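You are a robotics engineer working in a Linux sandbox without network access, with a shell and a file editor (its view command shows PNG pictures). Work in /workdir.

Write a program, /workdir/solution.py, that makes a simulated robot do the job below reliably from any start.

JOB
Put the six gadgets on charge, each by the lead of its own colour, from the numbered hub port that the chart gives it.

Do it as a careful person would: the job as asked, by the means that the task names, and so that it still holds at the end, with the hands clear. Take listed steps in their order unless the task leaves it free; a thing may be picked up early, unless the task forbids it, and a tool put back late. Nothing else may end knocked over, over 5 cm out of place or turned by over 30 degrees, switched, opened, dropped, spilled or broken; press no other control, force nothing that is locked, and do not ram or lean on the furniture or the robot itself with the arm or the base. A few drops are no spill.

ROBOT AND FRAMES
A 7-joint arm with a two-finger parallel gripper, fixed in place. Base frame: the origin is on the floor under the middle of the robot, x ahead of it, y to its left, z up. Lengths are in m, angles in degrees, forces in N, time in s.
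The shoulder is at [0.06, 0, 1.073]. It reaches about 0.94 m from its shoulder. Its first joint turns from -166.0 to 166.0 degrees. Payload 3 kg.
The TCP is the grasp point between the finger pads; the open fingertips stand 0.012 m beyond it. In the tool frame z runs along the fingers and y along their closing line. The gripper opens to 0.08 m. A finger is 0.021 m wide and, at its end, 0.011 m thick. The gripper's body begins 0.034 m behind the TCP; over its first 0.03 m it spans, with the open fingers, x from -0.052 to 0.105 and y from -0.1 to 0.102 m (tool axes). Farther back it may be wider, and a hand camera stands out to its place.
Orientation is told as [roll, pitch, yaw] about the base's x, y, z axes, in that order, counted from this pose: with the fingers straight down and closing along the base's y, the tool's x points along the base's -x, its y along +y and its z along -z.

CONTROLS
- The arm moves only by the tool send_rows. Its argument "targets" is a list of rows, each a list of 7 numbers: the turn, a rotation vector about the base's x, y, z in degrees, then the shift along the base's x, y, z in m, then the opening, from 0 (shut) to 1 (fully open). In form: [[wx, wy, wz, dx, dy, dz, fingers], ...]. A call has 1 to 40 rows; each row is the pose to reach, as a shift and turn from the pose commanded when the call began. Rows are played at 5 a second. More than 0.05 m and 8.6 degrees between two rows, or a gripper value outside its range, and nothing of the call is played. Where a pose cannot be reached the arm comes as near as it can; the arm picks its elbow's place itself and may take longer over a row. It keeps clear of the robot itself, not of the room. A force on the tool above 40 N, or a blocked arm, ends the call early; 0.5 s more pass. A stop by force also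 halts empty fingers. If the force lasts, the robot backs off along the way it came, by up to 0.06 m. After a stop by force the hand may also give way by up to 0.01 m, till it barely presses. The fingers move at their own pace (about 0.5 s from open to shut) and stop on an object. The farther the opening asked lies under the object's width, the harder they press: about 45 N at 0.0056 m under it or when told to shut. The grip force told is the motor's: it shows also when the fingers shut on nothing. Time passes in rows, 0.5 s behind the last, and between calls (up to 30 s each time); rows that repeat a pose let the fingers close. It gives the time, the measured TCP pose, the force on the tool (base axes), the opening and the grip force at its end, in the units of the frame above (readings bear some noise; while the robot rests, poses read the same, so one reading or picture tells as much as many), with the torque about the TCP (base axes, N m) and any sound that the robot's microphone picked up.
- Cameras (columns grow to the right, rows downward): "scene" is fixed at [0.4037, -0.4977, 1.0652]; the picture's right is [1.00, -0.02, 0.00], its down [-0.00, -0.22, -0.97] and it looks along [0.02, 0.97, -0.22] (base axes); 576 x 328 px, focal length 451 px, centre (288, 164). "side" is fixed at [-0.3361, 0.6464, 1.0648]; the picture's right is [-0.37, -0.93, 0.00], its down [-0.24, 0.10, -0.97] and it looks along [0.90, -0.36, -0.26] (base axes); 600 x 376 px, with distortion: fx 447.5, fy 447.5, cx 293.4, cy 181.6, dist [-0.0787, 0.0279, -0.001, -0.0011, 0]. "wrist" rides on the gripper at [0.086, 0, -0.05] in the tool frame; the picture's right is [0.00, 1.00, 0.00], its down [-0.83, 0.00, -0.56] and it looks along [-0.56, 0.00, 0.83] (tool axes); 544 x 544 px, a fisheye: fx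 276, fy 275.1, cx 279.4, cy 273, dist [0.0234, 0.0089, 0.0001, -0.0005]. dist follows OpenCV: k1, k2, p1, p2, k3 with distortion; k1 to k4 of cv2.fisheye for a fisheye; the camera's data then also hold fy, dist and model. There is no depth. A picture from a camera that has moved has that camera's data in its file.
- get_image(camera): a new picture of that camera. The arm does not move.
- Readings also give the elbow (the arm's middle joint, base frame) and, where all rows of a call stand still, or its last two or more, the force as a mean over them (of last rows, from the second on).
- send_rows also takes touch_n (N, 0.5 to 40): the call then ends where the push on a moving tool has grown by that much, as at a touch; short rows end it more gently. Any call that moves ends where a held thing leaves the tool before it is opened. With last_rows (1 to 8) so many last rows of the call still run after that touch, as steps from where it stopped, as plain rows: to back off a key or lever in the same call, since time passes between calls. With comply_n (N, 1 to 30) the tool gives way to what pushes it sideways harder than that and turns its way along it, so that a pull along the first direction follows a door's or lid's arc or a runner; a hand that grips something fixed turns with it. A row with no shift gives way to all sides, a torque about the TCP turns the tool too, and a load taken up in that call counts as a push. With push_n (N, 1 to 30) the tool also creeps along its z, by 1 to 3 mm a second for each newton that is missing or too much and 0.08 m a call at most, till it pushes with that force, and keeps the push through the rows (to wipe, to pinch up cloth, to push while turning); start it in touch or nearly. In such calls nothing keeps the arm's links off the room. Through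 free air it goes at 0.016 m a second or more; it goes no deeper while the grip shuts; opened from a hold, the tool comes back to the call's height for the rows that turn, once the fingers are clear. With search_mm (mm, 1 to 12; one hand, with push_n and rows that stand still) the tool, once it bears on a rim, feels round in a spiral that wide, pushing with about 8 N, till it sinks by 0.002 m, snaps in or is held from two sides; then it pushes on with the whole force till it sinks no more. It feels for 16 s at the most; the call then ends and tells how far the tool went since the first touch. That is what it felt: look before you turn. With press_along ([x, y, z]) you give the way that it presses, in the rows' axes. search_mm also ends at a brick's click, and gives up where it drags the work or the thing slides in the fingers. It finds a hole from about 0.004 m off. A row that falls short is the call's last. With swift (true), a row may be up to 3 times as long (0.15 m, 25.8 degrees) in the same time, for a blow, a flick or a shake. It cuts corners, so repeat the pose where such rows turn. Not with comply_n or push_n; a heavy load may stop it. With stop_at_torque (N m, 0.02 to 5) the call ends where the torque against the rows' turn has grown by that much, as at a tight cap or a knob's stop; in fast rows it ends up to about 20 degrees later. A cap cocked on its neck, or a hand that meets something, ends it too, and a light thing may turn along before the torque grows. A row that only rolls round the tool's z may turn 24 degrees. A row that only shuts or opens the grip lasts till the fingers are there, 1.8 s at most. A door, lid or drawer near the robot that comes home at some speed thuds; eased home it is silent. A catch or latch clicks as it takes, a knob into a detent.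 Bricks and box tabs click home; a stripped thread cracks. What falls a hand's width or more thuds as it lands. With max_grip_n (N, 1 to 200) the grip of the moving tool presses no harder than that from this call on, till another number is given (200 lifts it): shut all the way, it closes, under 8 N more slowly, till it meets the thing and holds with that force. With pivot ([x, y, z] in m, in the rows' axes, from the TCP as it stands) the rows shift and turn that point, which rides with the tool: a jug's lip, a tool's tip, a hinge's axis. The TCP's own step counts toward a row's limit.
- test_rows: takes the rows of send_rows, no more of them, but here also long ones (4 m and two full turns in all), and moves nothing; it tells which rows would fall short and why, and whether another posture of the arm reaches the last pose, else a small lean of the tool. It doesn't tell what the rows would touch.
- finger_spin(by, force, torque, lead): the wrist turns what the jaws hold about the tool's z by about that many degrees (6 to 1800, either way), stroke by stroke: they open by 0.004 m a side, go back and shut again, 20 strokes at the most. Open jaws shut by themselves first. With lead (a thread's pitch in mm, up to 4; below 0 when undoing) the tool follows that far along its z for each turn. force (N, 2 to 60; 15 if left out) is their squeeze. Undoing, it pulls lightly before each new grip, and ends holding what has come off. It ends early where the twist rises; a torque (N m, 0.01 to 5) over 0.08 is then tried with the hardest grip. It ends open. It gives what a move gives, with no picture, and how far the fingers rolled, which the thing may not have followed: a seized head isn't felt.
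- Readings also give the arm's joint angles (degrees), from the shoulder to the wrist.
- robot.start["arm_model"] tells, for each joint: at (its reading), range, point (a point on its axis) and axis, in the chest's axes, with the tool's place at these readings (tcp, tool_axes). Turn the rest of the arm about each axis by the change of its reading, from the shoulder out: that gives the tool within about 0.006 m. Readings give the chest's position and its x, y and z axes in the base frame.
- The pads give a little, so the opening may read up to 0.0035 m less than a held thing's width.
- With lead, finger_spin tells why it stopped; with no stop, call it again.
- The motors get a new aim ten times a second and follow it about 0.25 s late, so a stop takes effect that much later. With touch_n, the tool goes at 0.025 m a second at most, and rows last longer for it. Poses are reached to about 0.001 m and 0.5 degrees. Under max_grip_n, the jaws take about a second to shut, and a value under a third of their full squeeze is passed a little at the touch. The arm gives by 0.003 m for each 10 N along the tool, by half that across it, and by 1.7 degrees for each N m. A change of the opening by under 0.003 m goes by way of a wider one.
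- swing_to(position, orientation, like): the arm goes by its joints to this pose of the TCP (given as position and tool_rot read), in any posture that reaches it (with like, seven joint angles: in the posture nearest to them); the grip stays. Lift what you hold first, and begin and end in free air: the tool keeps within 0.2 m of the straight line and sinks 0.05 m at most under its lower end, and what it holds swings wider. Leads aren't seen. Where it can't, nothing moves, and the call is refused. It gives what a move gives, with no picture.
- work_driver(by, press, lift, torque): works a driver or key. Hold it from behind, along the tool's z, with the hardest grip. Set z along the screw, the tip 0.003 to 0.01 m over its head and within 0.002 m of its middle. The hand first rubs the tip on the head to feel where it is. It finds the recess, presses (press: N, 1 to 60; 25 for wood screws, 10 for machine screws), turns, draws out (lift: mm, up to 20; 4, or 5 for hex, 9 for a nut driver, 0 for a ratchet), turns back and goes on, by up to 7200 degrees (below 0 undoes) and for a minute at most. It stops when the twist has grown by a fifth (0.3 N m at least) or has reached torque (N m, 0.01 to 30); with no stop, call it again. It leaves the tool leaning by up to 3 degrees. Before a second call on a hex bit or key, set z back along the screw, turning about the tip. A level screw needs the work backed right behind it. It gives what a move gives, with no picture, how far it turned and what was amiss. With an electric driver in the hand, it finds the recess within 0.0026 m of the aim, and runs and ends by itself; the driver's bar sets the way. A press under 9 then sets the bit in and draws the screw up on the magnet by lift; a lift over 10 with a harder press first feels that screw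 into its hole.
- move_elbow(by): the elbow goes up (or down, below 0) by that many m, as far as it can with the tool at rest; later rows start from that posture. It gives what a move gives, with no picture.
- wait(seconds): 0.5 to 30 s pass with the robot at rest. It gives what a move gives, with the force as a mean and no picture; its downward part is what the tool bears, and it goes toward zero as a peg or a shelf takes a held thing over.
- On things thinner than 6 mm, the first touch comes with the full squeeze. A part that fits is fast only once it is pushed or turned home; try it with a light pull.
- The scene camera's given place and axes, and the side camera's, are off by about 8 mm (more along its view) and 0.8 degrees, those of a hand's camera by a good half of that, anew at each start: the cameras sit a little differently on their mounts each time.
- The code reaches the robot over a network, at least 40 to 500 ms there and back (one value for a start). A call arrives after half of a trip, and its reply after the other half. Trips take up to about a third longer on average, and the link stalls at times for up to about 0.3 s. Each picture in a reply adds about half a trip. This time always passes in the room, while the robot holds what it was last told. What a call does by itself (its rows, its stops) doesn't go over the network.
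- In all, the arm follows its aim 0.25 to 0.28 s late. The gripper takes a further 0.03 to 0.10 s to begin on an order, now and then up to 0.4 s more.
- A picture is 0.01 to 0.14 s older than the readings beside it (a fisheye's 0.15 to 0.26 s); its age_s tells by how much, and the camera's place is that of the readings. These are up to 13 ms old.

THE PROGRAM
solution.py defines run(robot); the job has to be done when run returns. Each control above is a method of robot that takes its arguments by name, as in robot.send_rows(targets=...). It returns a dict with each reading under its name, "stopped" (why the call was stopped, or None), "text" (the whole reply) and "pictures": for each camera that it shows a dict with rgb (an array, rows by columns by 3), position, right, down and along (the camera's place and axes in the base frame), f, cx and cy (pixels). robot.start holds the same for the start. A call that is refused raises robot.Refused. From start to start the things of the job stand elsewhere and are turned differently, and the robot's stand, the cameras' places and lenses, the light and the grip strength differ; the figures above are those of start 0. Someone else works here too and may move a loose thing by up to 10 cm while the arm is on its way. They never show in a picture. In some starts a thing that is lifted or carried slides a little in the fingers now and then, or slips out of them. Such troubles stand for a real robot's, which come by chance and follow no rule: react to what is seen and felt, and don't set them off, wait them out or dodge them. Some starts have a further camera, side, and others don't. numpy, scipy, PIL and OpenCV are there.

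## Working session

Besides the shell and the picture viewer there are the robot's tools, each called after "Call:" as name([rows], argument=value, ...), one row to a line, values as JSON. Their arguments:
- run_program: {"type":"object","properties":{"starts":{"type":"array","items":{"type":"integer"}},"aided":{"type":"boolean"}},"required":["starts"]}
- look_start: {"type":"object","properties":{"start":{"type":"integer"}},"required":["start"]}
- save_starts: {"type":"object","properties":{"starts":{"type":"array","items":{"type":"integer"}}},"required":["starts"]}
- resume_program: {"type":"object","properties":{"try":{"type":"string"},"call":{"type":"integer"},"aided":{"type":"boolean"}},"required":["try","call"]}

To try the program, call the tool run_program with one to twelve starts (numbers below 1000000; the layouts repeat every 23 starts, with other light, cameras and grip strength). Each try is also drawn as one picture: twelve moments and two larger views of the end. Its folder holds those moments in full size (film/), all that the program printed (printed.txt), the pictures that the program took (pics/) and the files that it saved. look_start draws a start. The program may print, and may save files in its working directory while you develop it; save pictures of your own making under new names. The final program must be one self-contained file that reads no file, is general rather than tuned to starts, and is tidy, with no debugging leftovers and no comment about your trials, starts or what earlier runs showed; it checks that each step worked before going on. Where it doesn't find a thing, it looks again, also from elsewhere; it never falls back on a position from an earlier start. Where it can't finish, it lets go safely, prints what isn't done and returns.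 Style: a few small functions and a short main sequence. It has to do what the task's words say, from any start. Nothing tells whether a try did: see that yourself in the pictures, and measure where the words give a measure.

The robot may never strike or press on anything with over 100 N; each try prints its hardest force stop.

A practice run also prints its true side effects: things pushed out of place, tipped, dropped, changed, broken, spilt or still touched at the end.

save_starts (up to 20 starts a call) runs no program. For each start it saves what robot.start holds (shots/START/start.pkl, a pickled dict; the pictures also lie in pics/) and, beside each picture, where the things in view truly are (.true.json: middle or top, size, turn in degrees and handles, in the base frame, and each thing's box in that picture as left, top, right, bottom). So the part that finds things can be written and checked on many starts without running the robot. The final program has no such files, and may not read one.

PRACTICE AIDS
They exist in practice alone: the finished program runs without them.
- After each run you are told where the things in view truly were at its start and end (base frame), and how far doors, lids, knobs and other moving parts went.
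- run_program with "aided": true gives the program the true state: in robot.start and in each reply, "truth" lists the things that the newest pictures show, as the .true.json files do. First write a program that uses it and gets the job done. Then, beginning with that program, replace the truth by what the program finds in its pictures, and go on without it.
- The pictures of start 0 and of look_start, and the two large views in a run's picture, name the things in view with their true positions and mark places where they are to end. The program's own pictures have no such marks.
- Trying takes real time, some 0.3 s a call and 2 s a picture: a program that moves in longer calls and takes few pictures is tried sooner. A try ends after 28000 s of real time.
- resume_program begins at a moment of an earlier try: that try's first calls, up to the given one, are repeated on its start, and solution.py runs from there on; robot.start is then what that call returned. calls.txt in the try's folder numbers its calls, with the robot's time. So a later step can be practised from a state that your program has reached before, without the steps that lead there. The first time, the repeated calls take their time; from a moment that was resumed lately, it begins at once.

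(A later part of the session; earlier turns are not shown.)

```bash
cd /workdir && sed -n 1,520p solution.py
```

```text
"""Puts six gadgets on charge: each lead goes from the hub port on the chart to its gadget."""
import collections
import contextlib
import functools
import itertools
import time

import cv2
import numpy as np
from numpy.lib.stride_tricks import sliding_window_view
from scipy import ndimage
from scipy.linalg import block_diag
from scipy.optimize import least_squares, linear_sum_assignment
from scipy.spatial.transform import Rotation

UP = np.array([0.0, 0.0, 1.0])
DOWN_TOOL = np.diag([-1.0, 1.0, -1.0])
SHOULDER = np.array([0.06, 0.0, 1.073])
PAINT = {"red": (175, 55, 52), "yellow": (225, 190, 55), "green": (62, 135, 75),
         "blue": (55, 97, 175), "white": (216, 216, 212), "black": (58, 58, 58)}
TABLE_PAINT = (200, 193, 165)
HUB_HEIGHT = 0.030
PORT_PITCH = 0.060
PORT_SIZE = (0.013, 0.0055)
SOCKET_SIZE = (0.009, 0.004)
# Points on the outline of the hand and the wrist, in tool axes.
HAND = np.array([(x, y, z) for x, half, z in [
    (-8, 22, 12), (8, 22, 12), (-10, 35, -12), (10, 35, -12), (-17, 100, -36), (17, 100, -36), (-30, 100, -65),
    (30, 100, -65), (-53, 35, -46), (-53, 35, -82), (94, 16, -50), (109, 16, -69), (-45, 30, -120), (-45, 30, -160),
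    (-50, 30, -200), (-50, 30, -240), (-50, 30, -280), (0, 50, -200)] for y in np.linspace(-half, half, 9)]) / 1000


class Trouble(Exception):
    """A step did not work."""


# ---------------------------------------------------------------- geometry

def unit(vector):
    vector = np.asarray(vector, float)
    return vector / np.linalg.norm(vector, axis=-1, keepdims=True)


def turn(axis, degrees):
    return Rotation.from_rotvec(unit(axis) * np.radians(degrees)).as_matrix()


def matrix(rotvec):
    return Rotation.from_rotvec(rotvec).as_matrix()


def rotvec(rotation):
    return Rotation.from_matrix(rotation).as_rotvec()


def heading(degrees):
    return np.array([np.cos(np.radians(degrees)), np.sin(np.radians(degrees)), 0.0])


def azimuth(vector):
    return np.degrees(np.arctan2(vector[1], vector[0]))


def grid(origin, axes, xs, ys):
    """Points of a plane, rows along ys and columns along xs."""
    return origin + xs[None, :, None] * axes[:, 0] + ys[:, None, None] * axes[:, 1]


def span(half, step):
    count = int(round(half / step))
    return np.arange(-count, count + 1) * step


def between(start, end, count):
    """Evenly spaced poses after start, up to end."""
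    spin = rotvec(end[1] @ start[1].T)
    return [(start[0] + (end[0] - start[0]) * part, matrix(spin * part) @ start[1])
            for part in np.arange(1, count + 1) / count]


def unrolled(start, end, count):
    """Like between, but only the fingers' direction changes on the way; the roll is that of the end."""
    tilt = np.cross(end[1][:, 2], start[1][:, 2])
    angle = np.arctan2(np.linalg.norm(tilt), end[1][:, 2] @ start[1][:, 2])
    return between((start[0], matrix(tilt * angle / max(np.linalg.norm(tilt), 1e-9)) @ end[1]), end, count)


def tool_pose(reading):
    rotation = Rotation.from_euler("xyz", reading["tool_rot"], degrees=True).as_matrix()
    return np.array(reading["position"], float), rotation @ DOWN_TOOL


# ---------------------------------------------------------------- pictures

class View:
    """A picture of the wrist camera; mount is its shared correction (shift, rotation vector)."""

    def __init__(self, picture, reading, mount):
        self.rgb = np.asarray(picture["rgb"], np.float32)
        self.light = self.rgb.mean(-1)
        self.place = np.array(picture["position"], float)
        self.axes = np.array([picture["right"], picture["down"], picture["along"]], float).T
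        self.focal = np.array([picture["f"], picture.get("fy", picture["f"])])
        self.centre = np.array([picture["cx"], picture["cy"]])
        self.dist = picture["dist"]
        self.tcp, self.tool = tool_pose(reading)
        self.opening = reading["grip_width"]
        self.mount = mount

    def eye(self):
        return self.place + self.axes @ self.mount[:3]

    def pixels(self, points):
        local = (points - self.eye()) @ (self.axes @ matrix(self.mount[3:]))
        radius = np.hypot(local[..., 0], local[..., 1]) + 1e-12
        angle = np.arctan2(radius, local[..., 2])
        bent = angle * np.polyval([*self.dist[3::-1], 1.0], angle ** 2)
        return self.centre + self.focal * local[..., :2] * (bent / radius)[..., None]

    def sample(self, points, image=None):
        """The picture's values (or those of an image made from it) at a 2D array of points."""
        at = self.pixels(points).astype(np.float32)
        return cv2.remap(self.rgb if image is None else image, at[..., 0], at[..., 1],
                         cv2.INTER_LINEAR, borderMode=cv2.BORDER_REPLICATE)

    def shows(self, points):
        """Which points lie in the picture and are not hidden by the hand."""
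        at = self.pixels(points) - self.centre
        seen = (np.abs(at).max(-1) < 258) & (np.linalg.norm(at, axis=-1) < 305)
        eye = (self.eye() - self.tcp) @ self.tool
        ray = (points - self.tcp) @ self.tool - eye
        for face in (0.012, 0.004, -0.004, -0.012):
            part = (face - eye[0]) / np.minimum(ray[..., 0], -1e-9)
            y, z = np.abs(eye[1] + part * ray[..., 1]), eye[2] + part * ray[..., 2]
            finger = (z < 0.016) & (y > self.opening / 2 - 0.004) & (y < self.opening / 2 + 0.026 - 0.6 * z)
            seen &= ~((part < 1) & (finger | (z < -0.030)))
        return seen


def tones(rgb):
    """Log brightness, redness and blueness."""
    log = np.log(rgb + 6.0)
    return np.stack([log.mean(-1), log[..., 0] - log[..., 1], log[..., 2] - log[..., 1]], -1)


def peak(score):
    """The highest point of a 2D score as fractional (row, column), and its value."""
    top = np.array(np.unravel_index(np.argmax(score), score.shape))
    at = top.astype(float)
    for axis, step in enumerate(np.eye(2, dtype=int)):
        if 0 < top[axis] < score.shape[axis] - 1:
            before, middle, after = (score[tuple(top + k * step)] for k in (-1, 0, 1))
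            at[axis] += 0.5 * (before - after) / min(before - 2 * middle + after, -1e-9)
    return at, score[tuple(top)]


# ---------------------------------------------------------------- hub, gadgets and chart

def facing(away):
    """Axes of the work: to the right, away from the robot, up."""
    away = unit([away[0], away[1], 0.0])
    return np.array([np.cross(away, UP), away, UP]).T


def digit_rows(flat, step, shortest, longest):
    """Rows of six light marks on a dark ground: (clearness, first, last) in pixels, best first."""
    size = int(longest / 11 / step) | 1
    marks = cv2.morphologyEx(flat, cv2.MORPH_TOPHAT, np.ones((size, size), np.uint8))
    marks = cv2.GaussianBlur(marks, (0, 0), size / 8)
    spots = np.argwhere((marks == ndimage.maximum_filter(marks, size)) & (marks > 0.15))
    first, last = (spots[k] for k in np.triu_indices(len(spots), 1))
    length = np.linalg.norm(last - first, axis=1) * step
    first, last = (end[(length > shortest) & (length < longest)] for end in (first, last))
    line = first[:, None] + (last - first)[:, None] * np.linspace(0, 1, 11)[:, None]
    values = ndimage.map_coordinates(marks, line.transpose(2, 0, 1), order=1)
    clearness = values[:, ::2].min(1) - values[:, 1::2].max(1)
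    return [(clearness[k], first[k], last[k]) for k in np.argsort(-clearness) if clearness[k] > 0.08]


def hub_likeness(view, origin, axes):
    """How well the picture agrees with a grey, numbered hub at origin and a wooden rack behind it."""
    us, vs = span(0.24, 0.003), span(0.08, 0.003)
    u, v = np.meshgrid(us, vs)
    expected = np.zeros(u.shape + (2,), np.float32)
    expected[v > 0.02] = (-0.6, -0.6)
    expected[(np.abs(u) < 0.187) & (np.abs(v + 0.015) < 0.03)] = (-0.8, 0.6)
    expected[(np.abs(u) < 0.18) & (np.abs(u % PORT_PITCH - 0.03) < 0.006) & (np.abs(v + 0.022) < 0.009)] = (0.3, 0.3)
    shown = tones(view.sample(grid(origin, axes, us, vs))) @ np.float32([[1, 0], [0, -1], [0, 1]])
    return cv2.matchTemplate(shown, cv2.blur(expected, (3, 3)), cv2.TM_CCOEFF_NORMED)[0, 0]


def spot_hub(view, top=0.77, step=0.002):
    """The middle of the port row and the axes of the work, from the hub's numbers; or None."""
    points = grid(np.append(view.tcp[:2], top), np.eye(3), span(0.7, step), span(0.7, step))
    flat = np.where(view.shows(points), view.sample(points, tones(view.rgb))[..., 0], 6).astype(np.float32)
    best, found = 0.55, None
    for _, first, last in digit_rows(flat, step, 4.5 * PORT_PITCH, 5.5 * PORT_PITCH)[:12]:
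        first, last = points[tuple(first)], points[tuple(last)]
        middle, away = (first + last) / 2, np.cross(UP, last - first)
        axes = facing(away * np.sign(away @ (middle - SHOULDER)))
        likeness = hub_likeness(view, middle + 0.022 * axes[:, 1], axes)
        if likeness > best:
            best, found = likeness, (middle + 0.022 * axes[:, 1], axes)
    return found


def slot_score(view, middle, axes, reach, size, step=0.0005):
    """How much a level patch round middle looks like a dark slot with a light rim, point by point."""
    u, v = np.meshgrid(span(size[0] / 2 + 0.003, step), span(size[1] / 2 + 0.0025, step))
    edge = np.maximum(np.abs(u) - size[0] / 2, np.abs(v) - size[1] / 2)
    patterns = [cv2.GaussianBlur(np.select([edge < 0, edge < 0.001], [-1, rim]).astype(np.float32), (0, 0), 0.0006 / step)
                for rim in (0.3, 2.5)]
    us, vs = (span(half + step * (count // 2), step) for half, count in zip(reach, edge.shape[::-1]))
    patch = view.sample(grid(middle, axes, us, vs), view.light)
    patch += 3.0 * (np.indices(patch.shape).sum(0) % 2).astype(np.float32)
    points = grid(middle, axes, span(reach[0], step), span(reach[1], step))
    score = np.max([cv2.matchTemplate(patch, pattern, cv2.TM_CCOEFF_NORMED) for pattern in patterns], 0)
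    return np.where(view.shows(points), score, 0), points


def best_slot(view, score, points):
    """The pixel of the clearest slot in a score, or None."""
    at, value = peak(score)
    if value < 0.6 or min(at) == 0 or min(np.array(score.shape) - 1 - at) == 0:
        return None
    return view.pixels(np.array([ndimage.map_coordinates(points[..., k], at[:, None], order=1)[0] for k in range(3)]))


def port_places(origin, axes):
    return origin + np.outer((np.arange(6) - 2.5) * PORT_PITCH, axes[:, 0])


def port_sightings(view, origin, axes, reach):
    """(view, port, pixel) of the ports; the row as a whole is sought within reach first."""
    ports = port_places(origin, axes)
    scores = [slot_score(view, port, axes, (reach, reach), PORT_SIZE) for port in ports]
    together = sum(ndimage.maximum_filter(score, 11) for score, _ in scores)
    shift = grid(0, axes, span(reach, 0.0005), span(reach, 0.0005))[np.unravel_index(
        np.argmax(cv2.blur(together.astype(np.float32), (7, 7))), together.shape)]
    window = (0.005 + reach / 3, 0.005)
    pixels = [best_slot(view, *slot_score(view, port + shift, axes, window, PORT_SIZE)) for port in ports]
    return [(view, number, pixel) for number, pixel in enumerate(pixels) if pixel is not None]


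def calibrate(views, origin, axes):
    """Fits the hub's place and the camera's mount to the ports as they show in the views."""
    mount, guess = views[0].mount, np.concatenate([origin, [azimuth(axes[:, 1])], views[0].mount])

    def errors(values):
        mount[:] = values[4:]
        ports = port_places(values[:3], facing(heading(values[3])))
        return np.concatenate([view.pixels(ports[number]) - pixel for view, number, pixel in seen]
                              + [mount / np.repeat([0.02, 0.02], 3)])

    for reach in (0.022, 0.006, 0.003):
        seen = [entry for view in views for entry in port_sightings(view, origin, axes, reach)]
        if len(seen) < 2 * len(views):
            raise Trouble("the hub's ports do not show")
        guess = least_squares(errors, guess, loss="cauchy", f_scale=1.5 if reach > 0.01 else 0.7, x_scale="jac").x
        origin, axes = guess[:3], facing(heading(guess[3]))
    sightings = np.bincount([number for _, number, _ in seen], minlength=6)
    if sightings.min() < 1 or sightings.mean() < 3 or np.median(np.abs(errors(guess))) > 1.0:
        raise Trouble("the hub's ports do not fit together")
    return origin, axes


def triangulate(sightings, guess):
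    """The point that shows at the given (view, pixel)s, and its worst error in pixels."""
    fit = least_squares(lambda point: np.concatenate([view.pixels(point) - pixel for view, pixel in sightings]),
                        guess, x_scale=0.001)
    return fit.x, np.abs(fit.fun).max()


def socket_candidates(views, origin, axes, step=0.001):
    """Places behind the hub where several views agree on a slot, clearest first."""
    middle, maps = origin + axes @ [0, 0.06, 0.085], []
    for view in views:
        score, _ = slot_score(view, middle, axes, (0.38, 0.06), SOCKET_SIZE, step / 2)
        maps.append((ndimage.maximum_filter(score, 3).astype(np.float32), (view.eye() - middle) @ axes))
    heights, us, vs = span(0.06, step), span(0.34, step), span(0.03, step)
    votes = np.zeros((len(heights), len(vs), len(us)), np.float32)
    for layer, height in zip(votes, heights):
        scores = []
        for score, eye in maps:
            scale = eye[2] / (eye[2] - height)
            warp = np.array([[2 * scale, 0, ((us[0] - eye[0]) * scale + eye[0] + 0.38) * 2 / step],
                             [0, 2 * scale, ((vs[0] - eye[1]) * scale + eye[1] + 0.06) * 2 / step]])
            scores.append(cv2.warpAffine(score, warp, layer.shape[::-1], flags=cv2.WARP_INVERSE_MAP + cv2.INTER_LINEAR))
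        layer[:] = np.sort(scores, 0)[-2] + 0.1 * np.mean(scores, 0)
    tops = np.argwhere((votes == ndimage.maximum_filter(votes, 13)) & (votes > 0.55))
    tops = sorted(tops, key=lambda top: -votes[tuple(top)])
    return [middle + axes @ [us[column], vs[row], heights[layer]] for layer, row, column in tops]


def measure_socket(views, guess, axes):
    """The socket's place and the colour of the top round it, or None."""
    seen = [(view, best_slot(view, *slot_score(view, guess, axes, (0.003, 0.003), SOCKET_SIZE))) for view in views]
    seen = [(view, pixel) for view, pixel in seen if pixel is not None and unit(view.eye() - guess)[2] > 0.55]
    if len(seen) < 2:
        return None
    place, error = triangulate(seen, guess)
    beside = grid(place, axes, np.array([-16, -13, -10, 10, 13, 16]) / 1000, span(0.002, 0.002))
    nearest = max((view for view, _ in seen), key=lambda view: unit(view.eye() - place)[2])
    return (place, np.median(nearest.sample(beside), (0, 1))) if error < 1.0 else None


def name_colours(samples):
    """Names six colour samples, each colour once, whatever the light: (mismatch, names)."""
    found, known = tones(np.array(samples)), tones(np.array(list(PAINT.values()), float))
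    gap = ((found - found.mean(0))[:, None] - (known - known.mean(0))) * [0.6, 1, 1]
    cost = np.linalg.norm(gap, axis=-1)
    rows, columns = linear_sum_assignment(cost)
    return cost[rows, columns].max(), [list(PAINT)[column] for column in columns]


def find_sockets(views, origin, axes):
    """The socket of each gadget by its colour."""
    found = [measure_socket(views, guess, axes) for guess in socket_candidates(views, origin, axes)[:14]]
    found = [entry for entry in found if entry]
    row, kept = np.median([place @ axes[:, 1] for place, _ in found[:5]] or [0]), []
    for place, colour in found:
        if abs(place @ axes[:, 1] - row) < 0.008 and all(abs((place - other) @ axes[:, 0]) > 0.05 for other, _ in kept):
            kept.append((place, colour))
    mismatch, names = name_colours([colour for _, colour in kept[:6]]) if len(kept) >= 6 else (1, [])
    if mismatch > 0.6:
        raise Trouble("the gadgets' sockets do not all show")
    return {name: place for name, (place, _) in zip(names, kept)}


def read_chart(views, origin, axes, step=0.001):
    """The port (0 to 5) of each colour, from the lines that end over the chart's numbers."""
    sheet, readings = axes @ turn([1, 0, 0], 60), []
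    points = grid(origin + axes @ [0, 0.146, 0.1], sheet, span(0.22, step), span(0.06, step))
    for view in views:
        flat = np.where(view.shows(points), view.sample(points, tones(view.rgb))[..., 0], 6).astype(np.float32)
        for _, first, last in digit_rows(flat, step, 0.19, 0.30)[:3]:
            ends = sorted((points[tuple(first)], points[tuple(last)]), key=lambda end: end @ axes[:, 0])
            for shift in grid(0, sheet, span(0.005, 0.001), span(0.018, 0.003) + 0.034).reshape(-1, 3):
                stubs = np.linspace(*ends, 6)[None] + shift
                if view.shows(stubs).all():
                    readings.append(name_colours(view.sample(stubs)[0]))
    mismatch, names = min(readings, default=(1, []))
    if mismatch > 0.5:
        raise Trouble("the chart cannot be read")
    return {name: port for port, name in enumerate(names)}


class Station:
    """Where the hub, the sockets and the table are, and which port each colour gets."""

    def __init__(self, arm):
        self.bias = collections.defaultdict(lambda: np.zeros(3))
        for aside in (0, 0.03, -0.03, 0.05):
            try:
                self.survey(arm, aside)
                return
            except Trouble as trouble:
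                print(f"Looking again: {trouble}")
        raise Trouble("the hub, the gadgets and the chart cannot be made out")

    def survey(self, arm, aside):
        """Measures everything from six views; aside shifts the places that they are taken from."""
        arm.mount[:] = 0
        top, axes = self.search(arm, aside)
        arm.travel(top + axes @ [aside, -0.11, 0.22], leaning(axes[:, 1], 0, -1))
        views = [arm.look()]
        top, axes = spot_hub(views[0]) or (top, axes)
        for place, tool in [((aside, -0.07, 0.13), leaning(-axes[:, 1], 25))] + [
                ((u + aside, -0.02, 0.18), leaning(axes[:, 1], 40)) for u in (0.24, 0.09, -0.09, -0.24)]:
            arm.travel(top + axes @ place, tool)
            views.append(arm.look())
        top, self.axes = calibrate(views, top, axes)
        self.origin, self.ports = top - HUB_HEIGHT * UP, port_places(top, self.axes)
        self.right, self.away = self.axes[:, 0], self.axes[:, 1]
        self.sockets = find_sockets(views[2:], top, self.axes)
        self.chart = read_chart(views, top, self.axes)
        self.front = self.table_front(views[0])

    @staticmethod
    def search(arm, aside):
        """Looks round for the hub."""
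        for bearing in (20, -20, 60, -60, 0, 40):
            arm.travel(SHOULDER + (0.08 - aside) * UP + (0.38 + aside) * heading(bearing), leaning(heading(bearing), 0, -1))
            found = spot_hub(arm.look())
            if found:
                return found
        raise Trouble("the hub is nowhere to be seen")

    def table_front(self, view):
        """Where the light table top ends towards the robot, as far as the view shows it."""
        vs = span(0.1, 0.001) - 0.25
        points = grid(self.origin, self.axes, span(0.2, 0.005), vs)
        light = np.median(view.sample(points, view.light) * view.shows(points), 1)
        return vs[light < 0.7 * np.median(light[-80:])].max(initial=vs[0])

    def at(self, u, v, height):
        return self.origin + self.axes @ [u, v, height]

    def local(self, points):
        return (points - self.origin) @ self.axes

    def hides(self, eye, points):
        """Which points are hidden from the eye by the hub or the rack, or lie behind them."""
        eye, points = self.local(eye), self.local(points)
        hidden = np.zeros(points.shape[:-1], bool)
        for part in (0, 0.5, 1):
            u, v, _ = np.moveaxis(points + (eye - points) * part * 0.028 / (eye[2] - 0.005), -1, 0)
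            hidden |= (np.abs(u) < 0.19) & (v > -0.036) | (np.abs(u) < 0.33) & (v > 0.022) | (v > 0.1)
            hidden |= (np.abs(u) < 0.207) & (np.abs(v + 0.008) < 0.014)
        return hidden

    def clearance(self, place, tool):
        """The least gap between the hand and the hub, its plugs, the rack, the gadgets and the chart."""
        boxes = [(0, 0.19, -0.035, 0.017, HUB_HEIGHT), (0, 0.16, -0.008, 0.008, 0.062),
                 (0, 0.33, 0.022, 0.11, 0.03), (0, 0.26, 0.12, 1, 1)]
        boxes += [(u, 0.055, v - 0.02, v + 0.02, top + 0.03) for u, v, top in self.local(np.array([*self.sockets.values()]))]
        middle, half, front, back, top = np.array(boxes).T[..., None]
        u, v, height = self.local(place + HAND @ tool.T).T
        return np.max([np.abs(u - middle) - half, front - v, v - back, height - top], 0).min()


# ---------------------------------------------------------------- the arm

class Joints:
    """The arm's kinematics and a planner for postures that keep off the joint limits."""

    def __init__(self, start):
        model, chest = start["arm_model"], np.array(start["chest axes"]).T
        self.zero = np.array(model["at"])
        self.low, self.high = np.array(model["range"]).T
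        self.points = np.array(model["point"]) @ chest.T + start["chest position"]
        self.axes = unit(np.array(model["axis"]) @ chest.T)
        self.tcp = chest @ model["tcp"] + start["chest position"]
        self.tool = matrix(rotvec(chest @ np.array(model["tool_axes"]).T))

    def forward(self, path):
        """Tool places, tool axes and Jacobians per degree for an array of postures."""
        spins = matrix((self.axes * np.radians(path - self.zero)[..., None]).reshape(-1, 3)).reshape(-1, 7, 3, 3)
        total, shift = np.tile(np.eye(3), (len(path), 1, 1)), 0
        points, axes = np.zeros((2, len(path), 7, 3))
        for k in range(7):
            points[:, k], axes[:, k] = total @ self.points[k] + shift, total @ self.axes[k]
            total = total @ spins[:, k]
            shift = points[:, k] - total @ self.points[k]
        places = total @ self.tcp + shift
        jacobians = np.concatenate([np.cross(axes, places[:, None] - points), axes], -1)
        return places, total @ self.tool, np.radians(jacobians.transpose(0, 2, 1))

    def misfit(self, path, poses, weights, loose):
        """Residuals (pose error and strain) and their Jacobians; the loose poses may have any roll."""
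        places, tools, jacobians = self.forward(path)
        wanted = np.array([tool for _, tool in poses])
        errors = np.hstack([places - [place for place, _ in poses], rotvec(tools @ wanted.transpose(0, 2, 1))])
        fingers = tools[loose, :, 2]
        errors[loose, 3:] = np.cross(wanted[loose, :, 2], fingers)
        jacobians[loose, 3:] -= fingers[:, :, None] * (fingers[:, None] @ jacobians[loose, 3:])
        weights = np.outer(weights, np.repeat([100.0, 8.0], 3))
        below, above = 4 * np.exp((self.low - path) / 12), 4 * np.exp((path - self.high) / 12)
        return (np.hstack([errors * weights, below + above, path[:, 2:3] / 80]),
                np.hstack([jacobians * weights[..., None], (above - below)[..., None] * np.eye(7) / 12,
                           np.tile(np.eye(7)[2] / 80, (len(path), 1, 1))]))

    def relax(self, poses, path, start=None, firmness=1.0, loose=slice(0)):
        """Improves a path of postures through the poses, the last of them exactly: (cost, path)."""
        path, count = np.array(path, float), len(poses)
        steps = (np.eye(7 * count) - np.eye(7 * count, k=-7)) / 25 * (start is not None)
        weights = np.append(np.full(count - 1, firmness), 20)
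        change = np.inf
        for _ in range(30):
            moves = steps @ (path - (0 if start is None else start)).ravel()
            errors, jacobians = self.misfit(path, poses, weights, loose)
            if np.abs(change).max() < 0.2:
                break
            slope = steps.T @ moves + np.einsum("nij,ni->nj", jacobians, errors).ravel()
            curve = steps.T @ steps + block_diag(*(jacobians.transpose(0, 2, 1) @ jacobians + 2e-4 * np.eye(7)))
            change = -np.linalg.solve(curve, slope).reshape(count, 7)
            path += change * min(1, 20 / np.abs(change).max())
        return moves @ moves + np.sum(errors ** 2), path

    def postures(self, pose):
        """Distinct postures that reach the pose, as (strain, angles), easiest first."""
        found = []
        for forearm in (0, -120, 120):
            seed = np.array([azimuth(pose[0] - SHOULDER), 20, 0, 120, forearm, 30, -45.0])
            tool = self.forward(seed[None])[1][0]
            roll = np.degrees(np.arctan2(tool[:, 1] @ pose[1][:, 0], tool[:, 0] @ pose[1][:, 0]))
            roll *= np.sign(self.axes[6] @ self.tool[:, 2])
            for wrist in {np.clip(roll + k, -150, 150) for k in (-360, 0, 360) if abs(roll + k) < 240}:
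                cost, path = self.relax([pose], [seed + wrist * np.eye(7)[6]])
                if cost < 12 and all(np.abs(path[0] - other).max() > 25 for _, other in found):
                    found.append((cost, path[0]))
        return sorted(found, key=lambda entry: entry[0])

    def plan(self, start, poses, loose=slice(0)):
        """The easiest path of postures from start through the poses: (cost, path)."""
        parts, paths = np.arange(1, len(poses) + 1)[:, None] / len(poses), []
        for strain, goal in self.postures(poses[-1]):
            path = start + (goal - start) * parts
            for firmness in (0.1, 1.0):
                cost, path = self.relax(poses, path, start, firmness, loose)
            paths.append((cost + 3 * strain, path))
        if not paths:
            raise Trouble("a pose is out of reach")
        return min(paths, key=lambda entry: entry[0])

    def winding(self, angles):
        """-1 to 1: where the wrist's roll stands in its range."""
        return (2 * angles[6] - self.low[6] - self.high[6]) / (self.high[6] - self.low[6])

    def can_follow(self, start, poses):
        """Whether the arm gets through the poses without turning the hand the long way round."""
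        try:
            path = self.plan(start, poses)[1]
        except Trouble:
            return False
        halfway = (np.vstack([start, path[:-1]]) + path) / 2
        tools = self.forward(np.vstack([halfway, path]))[1]
        return all(np.linalg.norm(rotvec(tool @ wanted.T)) < 0.7 for tool, (_, wanted) in zip(tools, poses * 2))

    def shortcuts(self, start, path, slack):
```

Call:
run_program(starts=[473,474,475,476,477,478,479,480,481,482,483,484])

```text
start 473: the program ran to its end; ended at 911 s after 478 calls; force stops 0; side effects: none; picture: runs/039_start473/film.png
truly, at the start (base frame, m): charging lead middle [0.415, 0.253, 0.742]; hub plug middle [0.49, 0.331, 0.744], turned -58.0 degrees; gadget plug middle [0.517, 0.286, 0.744], turned -58.0 degrees; charging lead middle [0.199, 0.41, 0.743]; hub plug middle [0.224, 0.522, 0.744], turned -23.0 degrees; gadget plug middle [0.254, 0.49, 0.744], turned -16.0 degrees; charging lead middle [0.51, 0.14, 0.742]; hub plug middle [0.61, 0.181, 0.744], turned -81.0 degrees; gadget plug middle [0.617, 0.13, 0.744], turned -81.0 degrees; charging lead middle [0.237, 0.365, 0.743]; hub plug middle [0.303, 0.443, 0.744], turned -57.0 degrees; gadget plug middle [0.339, 0.411, 0.744], turned -53.0 degrees; charging lead middle [0.36, 0.299, 0.742]; hub plug middle [0.414, 0.393, 0.744], turned -45.0 degrees; gadget plug middle [0.451, 0.356, 0.744], turned -45.0 degrees; charging lead middle [0.432, 0.141, 0.743]
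truly, at the end (base frame, m): charging lead middle [0.431, 0.611, 0.863]; hub plug middle [0.46, 0.495, 0.777], turned 136.0 degrees; gadget plug middle [0.384, 0.663, 0.856], turned 135.0 degrees; charging lead middle [0.443, 0.622, 0.868]; hub plug middle [0.417, 0.538, 0.778], turned 135.0 degrees; gadget plug middle [0.458, 0.589, 0.901], turned 135.0 degrees; charging lead middle [0.552, 0.514, 0.844]; hub plug middle [0.545, 0.41, 0.778], turned 136.0 degrees; gadget plug middle [0.532, 0.514, 0.836], turned 136.0 degrees; charging lead middle [0.568, 0.492, 0.844]; hub plug middle [0.502, 0.453, 0.777], turned 135.0 degrees; gadget plug middle [0.607, 0.44, 0.856], turned 135.0 degrees; charging lead middle [0.659, 0.399, 0.851]; hub plug middle [0.63, 0.325, 0.778], turned 135.0 degrees; gadget plug middle [0.68, 0.366, 0.851], turned 136.0 degrees; charging lead middle [0.668, 0.349, 0.884]
All six gadgets are plugged in.

start 474: the program ran to its end; ended at 1053 s after 558 calls; force stops 0; side effects: none; picture: runs/039_start474/film.png
truly, at the start (base frame, m): charging lead middle [0.506, 0.199, 0.742]; hub plug middle [0.551, 0.297, 0.744], turned -39.0 degrees; gadget plug middle [0.592, 0.264, 0.744], turned -39.0 degrees; charging lead middle [0.27, 0.422, 0.743]; hub plug middle [0.337, 0.514, 0.744], turned -44.0 degrees; gadget plug middle [0.351, 0.476, 0.744], turned -36.0 degrees; charging lead middle [0.576, -0.032, 0.741]; hub plug middle [0.616, 0.068, 0.744], turned -36.0 degrees; gadget plug middle [0.658, 0.037, 0.744], turned -36.0 degrees; charging lead middle [0.318, 0.383, 0.743]; hub plug middle [0.407, 0.445, 0.744], turned -68.0 degrees; gadget plug middle [0.425, 0.396, 0.744], turned -69.0 degrees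; charging lead middle [0.397, 0.233, 0.742]; hub plug middle [0.433, 0.335, 0.744], turned -33.0 degrees; gadget plug middle [0.476, 0.306, 0.744], turned -33.0 degrees; charging lead middle [0.438, 0.097, 0.74]
truly, at the end (base frame, m): charging lead middle [0.47, 0.491, 0.832]; hub plug middle [0.53, 0.424, 0.778], turned 135.0 degrees; gadget plug middle [0.454, 0.592, 0.856], turned -45.0 degrees; charging lead middle [0.5, 0.534, 0.891]; hub plug middle [0.488, 0.467, 0.778], turned 136.0 degrees; gadget plug middle [0.528, 0.518, 0.901], turned 137.0 degrees; charging lead middle [0.645, 0.376, 0.877]; hub plug middle [0.615, 0.34, 0.778], turned 135.0 degrees; gadget plug middle [0.602, 0.444, 0.836], turned -46.0 degrees; charging lead middle [0.595, 0.413, 0.868]; hub plug middle [0.573, 0.381, 0.778], turned 135.0 degrees; gadget plug middle [0.678, 0.369, 0.856], turned 136.0 degrees; charging lead middle [0.725, 0.312, 0.88]; hub plug middle [0.7, 0.254, 0.778], turned 135.0 degrees; gadget plug middle [0.751, 0.295, 0.851], turned -44.0 degrees; charging lead middle [0.738, 0.273, 0.878]
All six gadgets are plugged in.

start 475: the program ran to its end; ended at 1084 s after 551 calls; force stops 0; side effects: none; picture: runs/039_start475/film.png
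truly, at the start (base frame, m): charging lead middle [0.447, 0.232, 0.742]; hub plug middle [0.496, 0.329, 0.744], turned -41.0 degrees; gadget plug middle [0.535, 0.295, 0.744], turned -41.0 degrees; charging lead middle [0.214, 0.378, 0.741]; hub plug middle [0.256, 0.475, 0.744], turned -38.0 degrees; gadget plug middle [0.285, 0.457, 0.744], turned -30.0 degrees; charging lead middle [0.668, 0.155, 0.742]; hub plug middle [0.744, 0.232, 0.744], turned -59.0 degrees; gadget plug middle [0.771, 0.187, 0.744], turned -59.0 degrees; charging lead middle [0.3, 0.395, 0.742]; hub plug middle [0.384, 0.464, 0.744], turned -63.0 degrees; gadget plug middle [0.406, 0.417, 0.744], turned -64.0 degrees; charging lead middle [0.388, 0.355, 0.742]; hub plug middle [0.453, 0.444, 0.744], turned -55.0 degrees; gadget plug middle [0.482, 0.401, 0.744], turned -55.0 degrees; charging lead middle [0.555, 0.197, 0.742]
truly, at the end (base frame, m): charging lead middle [0.518, 0.578, 0.882]; hub plug middle [0.531, 0.495, 0.778], turned 135.0 degrees; gadget plug middle [0.454, 0.663, 0.856], turned -45.0 degrees; charging lead middle [0.497, 0.615, 0.867]; hub plug middle [0.488, 0.537, 0.778], turned 135.0 degrees; gadget plug middle [0.529, 0.589, 0.901], turned 136.0 degrees; charging lead middle [0.653, 0.466, 0.872]; hub plug middle [0.615, 0.41, 0.778], turned 135.0 degrees; gadget plug middle [0.603, 0.514, 0.836], turned -45.0 degrees; charging lead middle [0.599, 0.431, 0.824]; hub plug middle [0.573, 0.452, 0.778], turned 135.0 degrees; gadget plug middle [0.677, 0.44, 0.856], turned 136.0 degrees; charging lead middle [0.695, 0.331, 0.822]; hub plug middle [0.7, 0.325, 0.778], turned 135.0 degrees; gadget plug middle [0.752, 0.366, 0.851], turned 136.0 degrees; charging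 lead middle [0.753, 0.334, 0.876]
All six gadgets are plugged in.

start 476: the program ran to its end; ended at 1542 s after 725 calls; force stops 0; side effects: none; picture: runs/039_start476/film.png
truly, at the start (base frame, m): charging lead middle [0.495, 0.228, 0.742]; hub plug middle [0.534, 0.329, 0.744], turned -35.0 degrees; gadget plug middle [0.577, 0.298, 0.744], turned -35.0 degrees; charging lead middle [0.226, 0.559, 0.742]; hub plug middle [0.324, 0.607, 0.744], turned -78.0 degrees; gadget plug middle [0.334, 0.556, 0.744], turned -78.0 degrees; charging lead middle [0.688, 0.163, 0.742]; hub plug middle [0.752, 0.251, 0.744], turned -50.0 degrees; gadget plug middle [0.784, 0.21, 0.744], turned -51.0 degrees; charging lead middle [0.34, 0.322, 0.743]; hub plug middle [0.38, 0.428, 0.744], turned -33.0 degrees; gadget plug middle [0.412, 0.391, 0.744], turned -24.0 degrees; charging lead middle [0.416, 0.317, 0.744]; hub plug middle [0.478, 0.404, 0.744], turned -50.0 degrees; gadget plug middle [0.514, 0.365, 0.744], turned -52.0 degrees; charging lead middle [0.61, 0.173, 0.742]
truly, at the end (base frame, m): charging lead middle [0.481, 0.548, 0.859]; hub plug middle [0.53, 0.495, 0.778], turned 134.0 degrees; gadget plug middle [0.455, 0.663, 0.856], turned -45.0 degrees; charging lead middle [0.501, 0.619, 0.869]; hub plug middle [0.488, 0.538, 0.778], turned 135.0 degrees; gadget plug middle [0.528, 0.589, 0.901], turned 135.0 degrees; charging lead middle [0.631, 0.432, 0.854]; hub plug middle [0.616, 0.41, 0.778], turned 135.0 degrees; gadget plug middle [0.602, 0.514, 0.836], turned -47.0 degrees; charging lead middle [0.646, 0.416, 0.826]; hub plug middle [0.573, 0.453, 0.778], turned 134.0 degrees; gadget plug middle [0.677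, 0.441, 0.856], turned -45.0 degrees; charging lead middle [0.766, 0.315, 0.833]; hub plug middle [0.7, 0.325, 0.778], turned 135.0 degrees; gadget plug middle [0.752, 0.365, 0.851], turned -45.0 degrees; charging lead middle [0.74, 0.325, 0.885]
All six gadgets are plugged in.

start 477: the program ran to its end; ended at 1256 s after 611 calls; force stops 0; side effects: none; picture: runs/039_start477/film.png
truly, at the start (base frame, m): charging lead middle [0.481, 0.173, 0.742]; hub plug middle [0.531, 0.269, 0.744], turned -41.0 degrees; gadget plug middle [0.569, 0.234, 0.744], turned -41.0 degrees; charging lead middle [0.2, 0.397, 0.742]; hub plug middle [0.294, 0.451, 0.744], turned -74.0 degrees; gadget plug middle [0.308, 0.401, 0.744], turned -74.0 degrees; charging lead middle [0.611, -0.013, 0.742]; hub plug middle [0.664, 0.084, 0.744], turned -40.0 degrees; gadget plug middle [0.697, 0.045, 0.744], turned -45.0 degrees; charging lead middle [0.379, 0.299, 0.742]; hub plug middle [0.402, 0.405, 0.744], turned -26.0 degrees; gadget plug middle [0.448, 0.382, 0.744], turned -26.0 degrees; charging lead middle [0.441, 0.235, 0.742]; hub plug middle [0.473, 0.338, 0.744], turned -31.0 degrees; gadget plug middle [0.517, 0.311, 0.744], turned -31.0 degrees; charging lead middle [0.576, 0.097, 0.742]
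truly, at the end (base frame, m): charging lead middle [0.51, 0.492, 0.88]; hub plug middle [0.53, 0.424, 0.778], turned 134.0 degrees; gadget plug middle [0.454, 0.592, 0.856], turned -45.0 degrees; charging lead middle [0.503, 0.549, 0.869]; hub plug middle [0.488, 0.467, 0.778], turned 135.0 degrees; gadget plug middle [0.529, 0.519, 0.901], turned 135.0 degrees; charging lead middle [0.612, 0.349, 0.859]; hub plug middle [0.615, 0.339, 0.778], turned 134.0 degrees; gadget plug middle [0.603, 0.444, 0.836], turned -46.0 degrees; charging lead middle [0.607, 0.378, 0.85]; hub plug middle [0.573, 0.382, 0.778], turned 135.0 degrees; gadget plug middle [0.677, 0.369, 0.856], turned -44.0 degrees; charging lead middle [0.715, 0.304, 0.88]; hub plug middle [0.7, 0.255, 0.778], turned 134.0 degrees; gadget plug middle [0.751, 0.295, 0.851], turned -44.0 degrees; charging lead middle [0.722, 0.232, 0.882]
All six gadgets are plugged in.

start 478: the program ran to its end; ended at 1097 s after 593 calls; force stops 0; side effects: none; picture: runs/039_start478/film.png
truly, at the start (base frame, m): charging lead middle [0.427, 0.194, 0.742]; hub plug middle [0.504, 0.272, 0.744], turned -58.0 degrees; gadget plug middle [0.528, 0.225, 0.744], turned -59.0 degrees; charging lead middle [0.197, 0.447, 0.742]; hub plug middle [0.298, 0.487, 0.744], turned -82.0 degrees; gadget plug middle [0.304, 0.435, 0.744], turned -82.0 degrees; charging lead middle [0.583, 0.026, 0.743]; hub plug middle [0.656, 0.107, 0.744], turned -56.0 degrees; gadget plug middle [0.684, 0.063, 0.744], turned -56.0 degrees; charging lead middle [0.354, 0.247, 0.743]; hub plug middle [0.372, 0.355, 0.744], turned -22.0 degrees; gadget plug middle [0.42, 0.331, 0.744], turned -26.0 degrees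; charging lead middle [0.401, 0.297, 0.742]; hub plug middle [0.462, 0.386, 0.744], turned -48.0 degrees; gadget plug middle [0.497, 0.347, 0.744], turned -47.0 degrees; charging lead middle [0.623, 0.086, 0.742]
truly, at the end (base frame, m): charging lead middle [0.518, 0.508, 0.882]; hub plug middle [0.53, 0.424, 0.778], turned 135.0 degrees; gadget plug middle [0.455, 0.594, 0.856], turned -45.0 degrees; charging lead middle [0.503, 0.549, 0.869]; hub plug middle [0.488, 0.467, 0.778], turned 136.0 degrees; gadget plug middle [0.529, 0.518, 0.901], turned 135.0 degrees; charging lead middle [0.642, 0.378, 0.862]; hub plug middle [0.615, 0.34, 0.778], turned 136.0 degrees; gadget plug middle [0.602, 0.443, 0.836], turned -47.0 degrees; charging lead middle [0.666, 0.376, 0.849]; hub plug middle [0.573, 0.382, 0.778], turned 134.0 degrees; gadget plug middle [0.677, 0.369, 0.856], turned -46.0 degrees; charging lead middle [0.694, 0.31, 0.833]; hub plug middle [0.7, 0.255, 0.778], turned 135.0 degrees; gadget plug middle [0.752, 0.295, 0.851], turned 136.0 degrees; charging lead middle [0.753, 0.266, 0.879]
All six gadgets are plugged in.

start 479: the program ran to its end; ended at 1202 s after 580 calls; force stops 0; side effects: none; picture: runs/039_start479/film.png
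truly, at the start (base frame, m): charging lead middle [0.524, 0.253, 0.742]; hub plug middle [0.566, 0.353, 0.744], turned -36.0 degrees; gadget plug middle [0.607, 0.322, 0.744], turned -36.0 degrees; charging lead middle [0.359, 0.569, 0.742]; hub plug middle [0.367, 0.671, 0.744], turned -9.0 degrees; gadget plug middle [0.418, 0.662, 0.744], turned -9.0 degrees; charging lead middle [0.719, 0.171, 0.742]; hub plug middle [0.78, 0.262, 0.744], turned -48.0 degrees; gadget plug middle [0.814, 0.222, 0.744], turned -48.0 degrees; charging lead middle [0.318, 0.451, 0.742]; hub plug middle [0.393, 0.529, 0.744], turned -58.0 degrees; gadget plug middle [0.42, 0.485, 0.744], turned -58.0 degrees; charging lead middle [0.477, 0.321, 0.742]; hub plug middle [0.49, 0.429, 0.744], turned -21.0 degrees; gadget plug middle [0.538, 0.41, 0.744], turned -21.0 degrees; charging lead middle [0.57, 0.15, 0.742]
truly, at the end (base frame, m): charging lead middle [0.525, 0.61, 0.837]; hub plug middle [0.565, 0.53, 0.778], turned 135.0 degrees; gadget plug middle [0.491, 0.699, 0.856], turned 135.0 degrees; charging lead middle [0.584, 0.598, 0.879]; hub plug middle [0.523, 0.573, 0.778], turned 135.0 degrees; gadget plug middle [0.564, 0.624, 0.901], turned -45.0 degrees; charging lead middle [0.616, 0.482, 0.818]; hub plug middle [0.65, 0.445, 0.778], turned 135.0 degrees; gadget plug middle [0.638, 0.55, 0.836], turned -46.0 degrees; charging lead middle [0.661, 0.532, 0.86]; hub plug middle [0.608, 0.488, 0.778], turned 135.0 degrees; gadget plug middle [0.712, 0.475, 0.856], turned 135.0 degrees; charging lead middle [0.79, 0.336, 0.855]; hub plug middle [0.735, 0.36, 0.778], turned 136.0 degrees; gadget plug middle [0.787, 0.402, 0.851], turned -46.0 degrees; charging lead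 middle [0.793, 0.36, 0.853]
All six gadgets are plugged in.

start 480: the program ran to its end; ended at 1326 s after 702 calls; force stops 0; side effects: none; picture: runs/039_start480/film.png
truly, at the start (base frame, m): charging lead middle [0.546, 0.118, 0.742]; hub plug middle [0.589, 0.217, 0.744], turned -37.0 degrees; gadget plug middle [0.63, 0.185, 0.744], turned -37.0 degrees; charging lead middle [0.323, 0.438, 0.742]; hub plug middle [0.404, 0.509, 0.744], turned -62.0 degrees; gadget plug middle [0.428, 0.463, 0.744], turned -62.0 degrees; charging lead middle [0.607, -0.052, 0.742]; hub plug middle [0.666, 0.038, 0.744], turned -47.0 degrees; gadget plug middle [0.701, 0.0, 0.744], turned -47.0 degrees; charging lead middle [0.383, 0.216, 0.742]; hub plug middle [0.397, 0.323, 0.744], turned -21.0 degrees; gadget plug middle [0.445, 0.304, 0.744], turned -21.0 degrees; charging lead middle [0.478, 0.227, 0.742]; hub plug middle [0.542, 0.315, 0.744], turned -50.0 degrees; gadget plug middle [0.575, 0.275, 0.744], turned -50.0 degrees; charging lead middle [0.591, 0.062, 0.742]
truly, at the end (base frame, m): charging lead middle [0.526, 0.441, 0.863]; hub plug middle [0.566, 0.389, 0.778], turned 134.0 degrees; gadget plug middle [0.49, 0.556, 0.856], turned -45.0 degrees; charging lead middle [0.537, 0.512, 0.869]; hub plug middle [0.524, 0.431, 0.778], turned 135.0 degrees; gadget plug middle [0.565, 0.482, 0.901], turned 135.0 degrees; charging lead middle [0.692, 0.373, 0.865]; hub plug middle [0.651, 0.304, 0.778], turned 135.0 degrees; gadget plug middle [0.638, 0.408, 0.836], turned -45.0 degrees; charging lead middle [0.675, 0.363, 0.866]; hub plug middle [0.608, 0.346, 0.778], turned 135.0 degrees; gadget plug middle [0.712,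 0.333, 0.856], turned -45.0 degrees; charging lead middle [0.735, 0.202, 0.846]; hub plug middle [0.736, 0.219, 0.778], turned 136.0 degrees; gadget plug middle [0.787, 0.26, 0.851], turned -46.0 degrees; charging lead middle [0.763, 0.198, 0.864]
green lead: the fingers shut on nothing
All six gadgets are plugged in.

start 481: the program ran to its end; ended at 1180 s after 602 calls; force stops 0; side effects: none; picture: runs/039_start481/film.png
truly, at the start (base frame, m): charging lead middle [0.547, 0.274, 0.742]; hub plug middle [0.576, 0.378, 0.744], turned -29.0 degrees; gadget plug middle [0.621, 0.352, 0.744], turned -29.0 degrees; charging lead middle [0.293, 0.537, 0.742]; hub plug middle [0.368, 0.616, 0.744], turned -57.0 degrees; gadget plug middle [0.395, 0.572, 0.744], turned -57.0 degrees; charging lead middle [0.605, 0.064, 0.74]; hub plug middle [0.636, 0.167, 0.744], turned -31.0 degrees; gadget plug middle [0.681, 0.14, 0.744], turned -31.0 degrees; charging lead middle [0.37, 0.428, 0.742]; hub plug middle [0.432, 0.516, 0.744], turned -49.0 degrees; gadget plug middle [0.466, 0.476, 0.744], turned -49.0 degrees; charging lead middle [0.481, 0.359, 0.742]; hub plug middle [0.507, 0.464, 0.744], turned -28.0 degrees; gadget plug middle [0.552, 0.439, 0.744], turned -28.0 degrees; charging lead middle [0.623, 0.202, 0.742]
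truly, at the end (base frame, m): charging lead middle [0.523, 0.583, 0.861]; hub plug middle [0.566, 0.53, 0.778], turned 134.0 degrees; gadget plug middle [0.489, 0.698, 0.856], turned -46.0 degrees; charging lead middle [0.538, 0.639, 0.89]; hub plug middle [0.523, 0.573, 0.778], turned 135.0 degrees; gadget plug middle [0.564, 0.624, 0.901], turned 135.0 degrees; charging lead middle [0.645, 0.449, 0.87]; hub plug middle [0.65, 0.445, 0.778], turned 135.0 degrees; gadget plug middle [0.638, 0.55, 0.836], turned -46.0 degrees; charging lead middle [0.657, 0.533, 0.861]; hub plug middle [0.608, 0.488, 0.778], turned 135.0 degrees; gadget plug middle [0.712, 0.476, 0.856], turned 136.0 degrees; charging lead middle [0.79, 0.345, 0.846]; hub plug middle [0.736, 0.36, 0.778], turned 136.0 degrees; gadget plug middle [0.787, 0.402, 0.851], turned -46.0 degrees; charging lead middle [0.793, 0.345, 0.849]
white lead: the fingers find no room beside the plug
All six gadgets are plugged in.

start 482: the program ran to its end; ended at 1268 s after 723 calls; force stops 0; side effects: none; picture: runs/039_start482/film.png
truly, at the start (base frame, m): charging lead middle [0.481, -0.226, 0.742]; hub plug middle [0.586, -0.199, 0.744], turned -89.0 degrees; gadget plug middle [0.585, -0.251, 0.744], turned -89.0 degrees; charging lead middle [0.506, 0.161, 0.742]; hub plug middle [0.608, 0.125, 0.744], turned -123.0 degrees; gadget plug middle [0.579, 0.082, 0.744], turned -123.0 degrees; charging lead middle [0.44, -0.387, 0.742]; hub plug middle [0.531, -0.327, 0.744], turned -71.0 degrees; gadget plug middle [0.547, -0.377, 0.744], turned -71.0 degrees; charging lead middle [0.412, -0.105, 0.742]; hub plug middle [0.479, -0.02, 0.744], turned -52.0 degrees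; gadget plug middle [0.51, -0.061, 0.744], turned -52.0 degrees; charging lead middle [0.474, -0.091, 0.746]; hub plug middle [0.58, -0.079, 0.744], turned -98.0 degrees; gadget plug middle [0.572, -0.131, 0.744], turned -98.0 degrees; charging lead middle [0.496, -0.36, 0.747]
truly, at the end (base frame, m): charging lead middle [0.683, -0.01, 0.861]; hub plug middle [0.675, -0.075, 0.778], turned 89.0 degrees; gadget plug middle [0.74, 0.097, 0.856], turned -91.0 degrees; charging lead middle [0.742, 0.032, 0.869]; hub plug middle [0.675, -0.015, 0.778], turned 91.0 degrees; gadget plug middle [0.74, -0.008, 0.901], turned 90.0 degrees; charging lead middle [0.703, -0.188, 0.885]; hub plug middle [0.675, -0.195, 0.778], turned 90.0 degrees; gadget plug middle [0.739, -0.113, 0.836], turned -90.0 degrees; charging lead middle [0.716, -0.209, 0.829]; hub plug middle [0.675, -0.135, 0.778], turned 90.0 degrees; gadget plug middle [0.74, -0.218, 0.856], turned -90.0 degrees; charging lead middle [0.741, -0.315, 0.879]; hub plug middle [0.675, -0.315, 0.778], turned 90.0 degrees; gadget plug middle [0.74, -0.323, 0.851], turned -90.0 degrees; charging lead middle [0.704, -0.361, 0.839]
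white lead: the fingers find no room beside the plug
All six gadgets are plugged in.

start 483: the program ran to its end; ended at 1420 s after 731 calls; force stops 0; side effects: none; picture: runs/039_start483/film.png
truly, at the start (base frame, m): charging lead middle [0.45, 0.244, 0.742]; hub plug middle [0.492, 0.332, 0.744], turned -23.0 degrees; gadget plug middle [0.54, 0.311, 0.744], turned -23.0 degrees; charging lead middle [0.146, 0.497, 0.742]; hub plug middle [0.232, 0.563, 0.744], turned -67.0 degrees; gadget plug middle [0.252, 0.515, 0.744], turned -67.0 degrees; charging lead middle [0.534, 0.105, 0.742]; hub plug middle [0.624, 0.165, 0.744], turned -70.0 degrees; gadget plug middle [0.641, 0.116, 0.744], turned -70.0 degrees; charging lead middle [0.248, 0.389, 0.742]; hub plug middle [0.333, 0.456, 0.744], turned -66.0 degrees; gadget plug middle [0.354, 0.408, 0.744], turned -66.0 degrees; charging lead middle [0.357, 0.349, 0.742]; hub plug middle [0.423, 0.435, 0.744], turned -52.0 degrees; gadget plug middle [0.455, 0.394, 0.744], turned -52.0 degrees; charging lead middle [0.451, 0.166, 0.742]
truly, at the end (base frame, m): charging lead middle [0.445, 0.562, 0.851]; hub plug middle [0.46, 0.495, 0.778], turned 135.0 degrees; gadget plug middle [0.383, 0.663, 0.856], turned 135.0 degrees; charging lead middle [0.432, 0.619, 0.869]; hub plug middle [0.417, 0.538, 0.778], turned 135.0 degrees; gadget plug middle [0.458, 0.589, 0.901], turned 135.0 degrees; charging lead middle [0.508, 0.484, 0.844]; hub plug middle [0.544, 0.41, 0.778], turned 134.0 degrees; gadget plug middle [0.533, 0.514, 0.836], turned -45.0 degrees; charging lead middle [0.555, 0.498, 0.859]; hub plug middle [0.502, 0.453, 0.778], turned 135.0 degrees; gadget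 plug middle [0.606, 0.441, 0.856], turned 136.0 degrees; charging lead middle [0.618, 0.386, 0.85]; hub plug middle [0.629, 0.325, 0.778], turned 135.0 degrees; gadget plug middle [0.681, 0.366, 0.851], turned 136.0 degrees; charging lead middle [0.668, 0.35, 0.885]
All six gadgets are plugged in.

start 484: the program ran to its end; ended at 1064 s after 517 calls; force stops 0; side effects: none; picture: runs/039_start484/film.png
truly, at the start (base frame, m): charging lead middle [0.409, 0.28, 0.742]; hub plug middle [0.482, 0.361, 0.744], turned -57.0 degrees; gadget plug middle [0.51, 0.317, 0.744], turned -57.0 degrees; charging lead middle [0.133, 0.487, 0.742]; hub plug middle [0.213, 0.56, 0.744], turned -62.0 degrees; gadget plug middle [0.237, 0.514, 0.744], turned -62.0 degrees; charging lead middle [0.535, 0.115, 0.743]; hub plug middle [0.631, 0.169, 0.744], turned -69.0 degrees; gadget plug middle [0.639, 0.119, 0.744], turned -74.0 degrees; charging lead middle [0.285, 0.285, 0.743]; hub plug middle [0.324, 0.386, 0.744], turned -34.0 degrees; gadget plug middle [0.366, 0.356, 0.744], turned -35.0 degrees; charging lead middle [0.345, 0.317, 0.742]; hub plug middle [0.383, 0.418, 0.744], turned -35.0 degrees; gadget plug middle [0.426, 0.388, 0.744], turned -35.0 degrees; charging lead middle [0.515, 0.126, 0.744]
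truly, at the end (base frame, m): charging lead middle [0.429, 0.614, 0.859]; hub plug middle [0.46, 0.495, 0.778], turned 136.0 degrees; gadget plug middle [0.384, 0.665, 0.856], turned 135.0 degrees; charging lead middle [0.442, 0.621, 0.867]; hub plug middle [0.417, 0.538, 0.778], turned 136.0 degrees; gadget plug middle [0.458, 0.589, 0.901], turned 135.0 degrees; charging lead middle [0.556, 0.511, 0.858]; hub plug middle [0.545, 0.41, 0.777], turned 136.0 degrees; gadget plug middle [0.532, 0.515, 0.836], turned 136.0 degrees; charging lead middle [0.568, 0.493, 0.845]; hub plug middle [0.502, 0.452, 0.778], turned 135.0 degrees; gadget plug middle [0.607, 0.44, 0.856], turned 136.0 degrees; charging lead middle [0.648, 0.375, 0.877]; hub plug middle [0.629, 0.325, 0.778], turned 135.0 degrees; gadget plug middle [0.681, 0.365, 0.851], turned -44.0 degrees; charging lead middle [0.671, 0.335, 0.854]
All six gadgets are plugged in.
```

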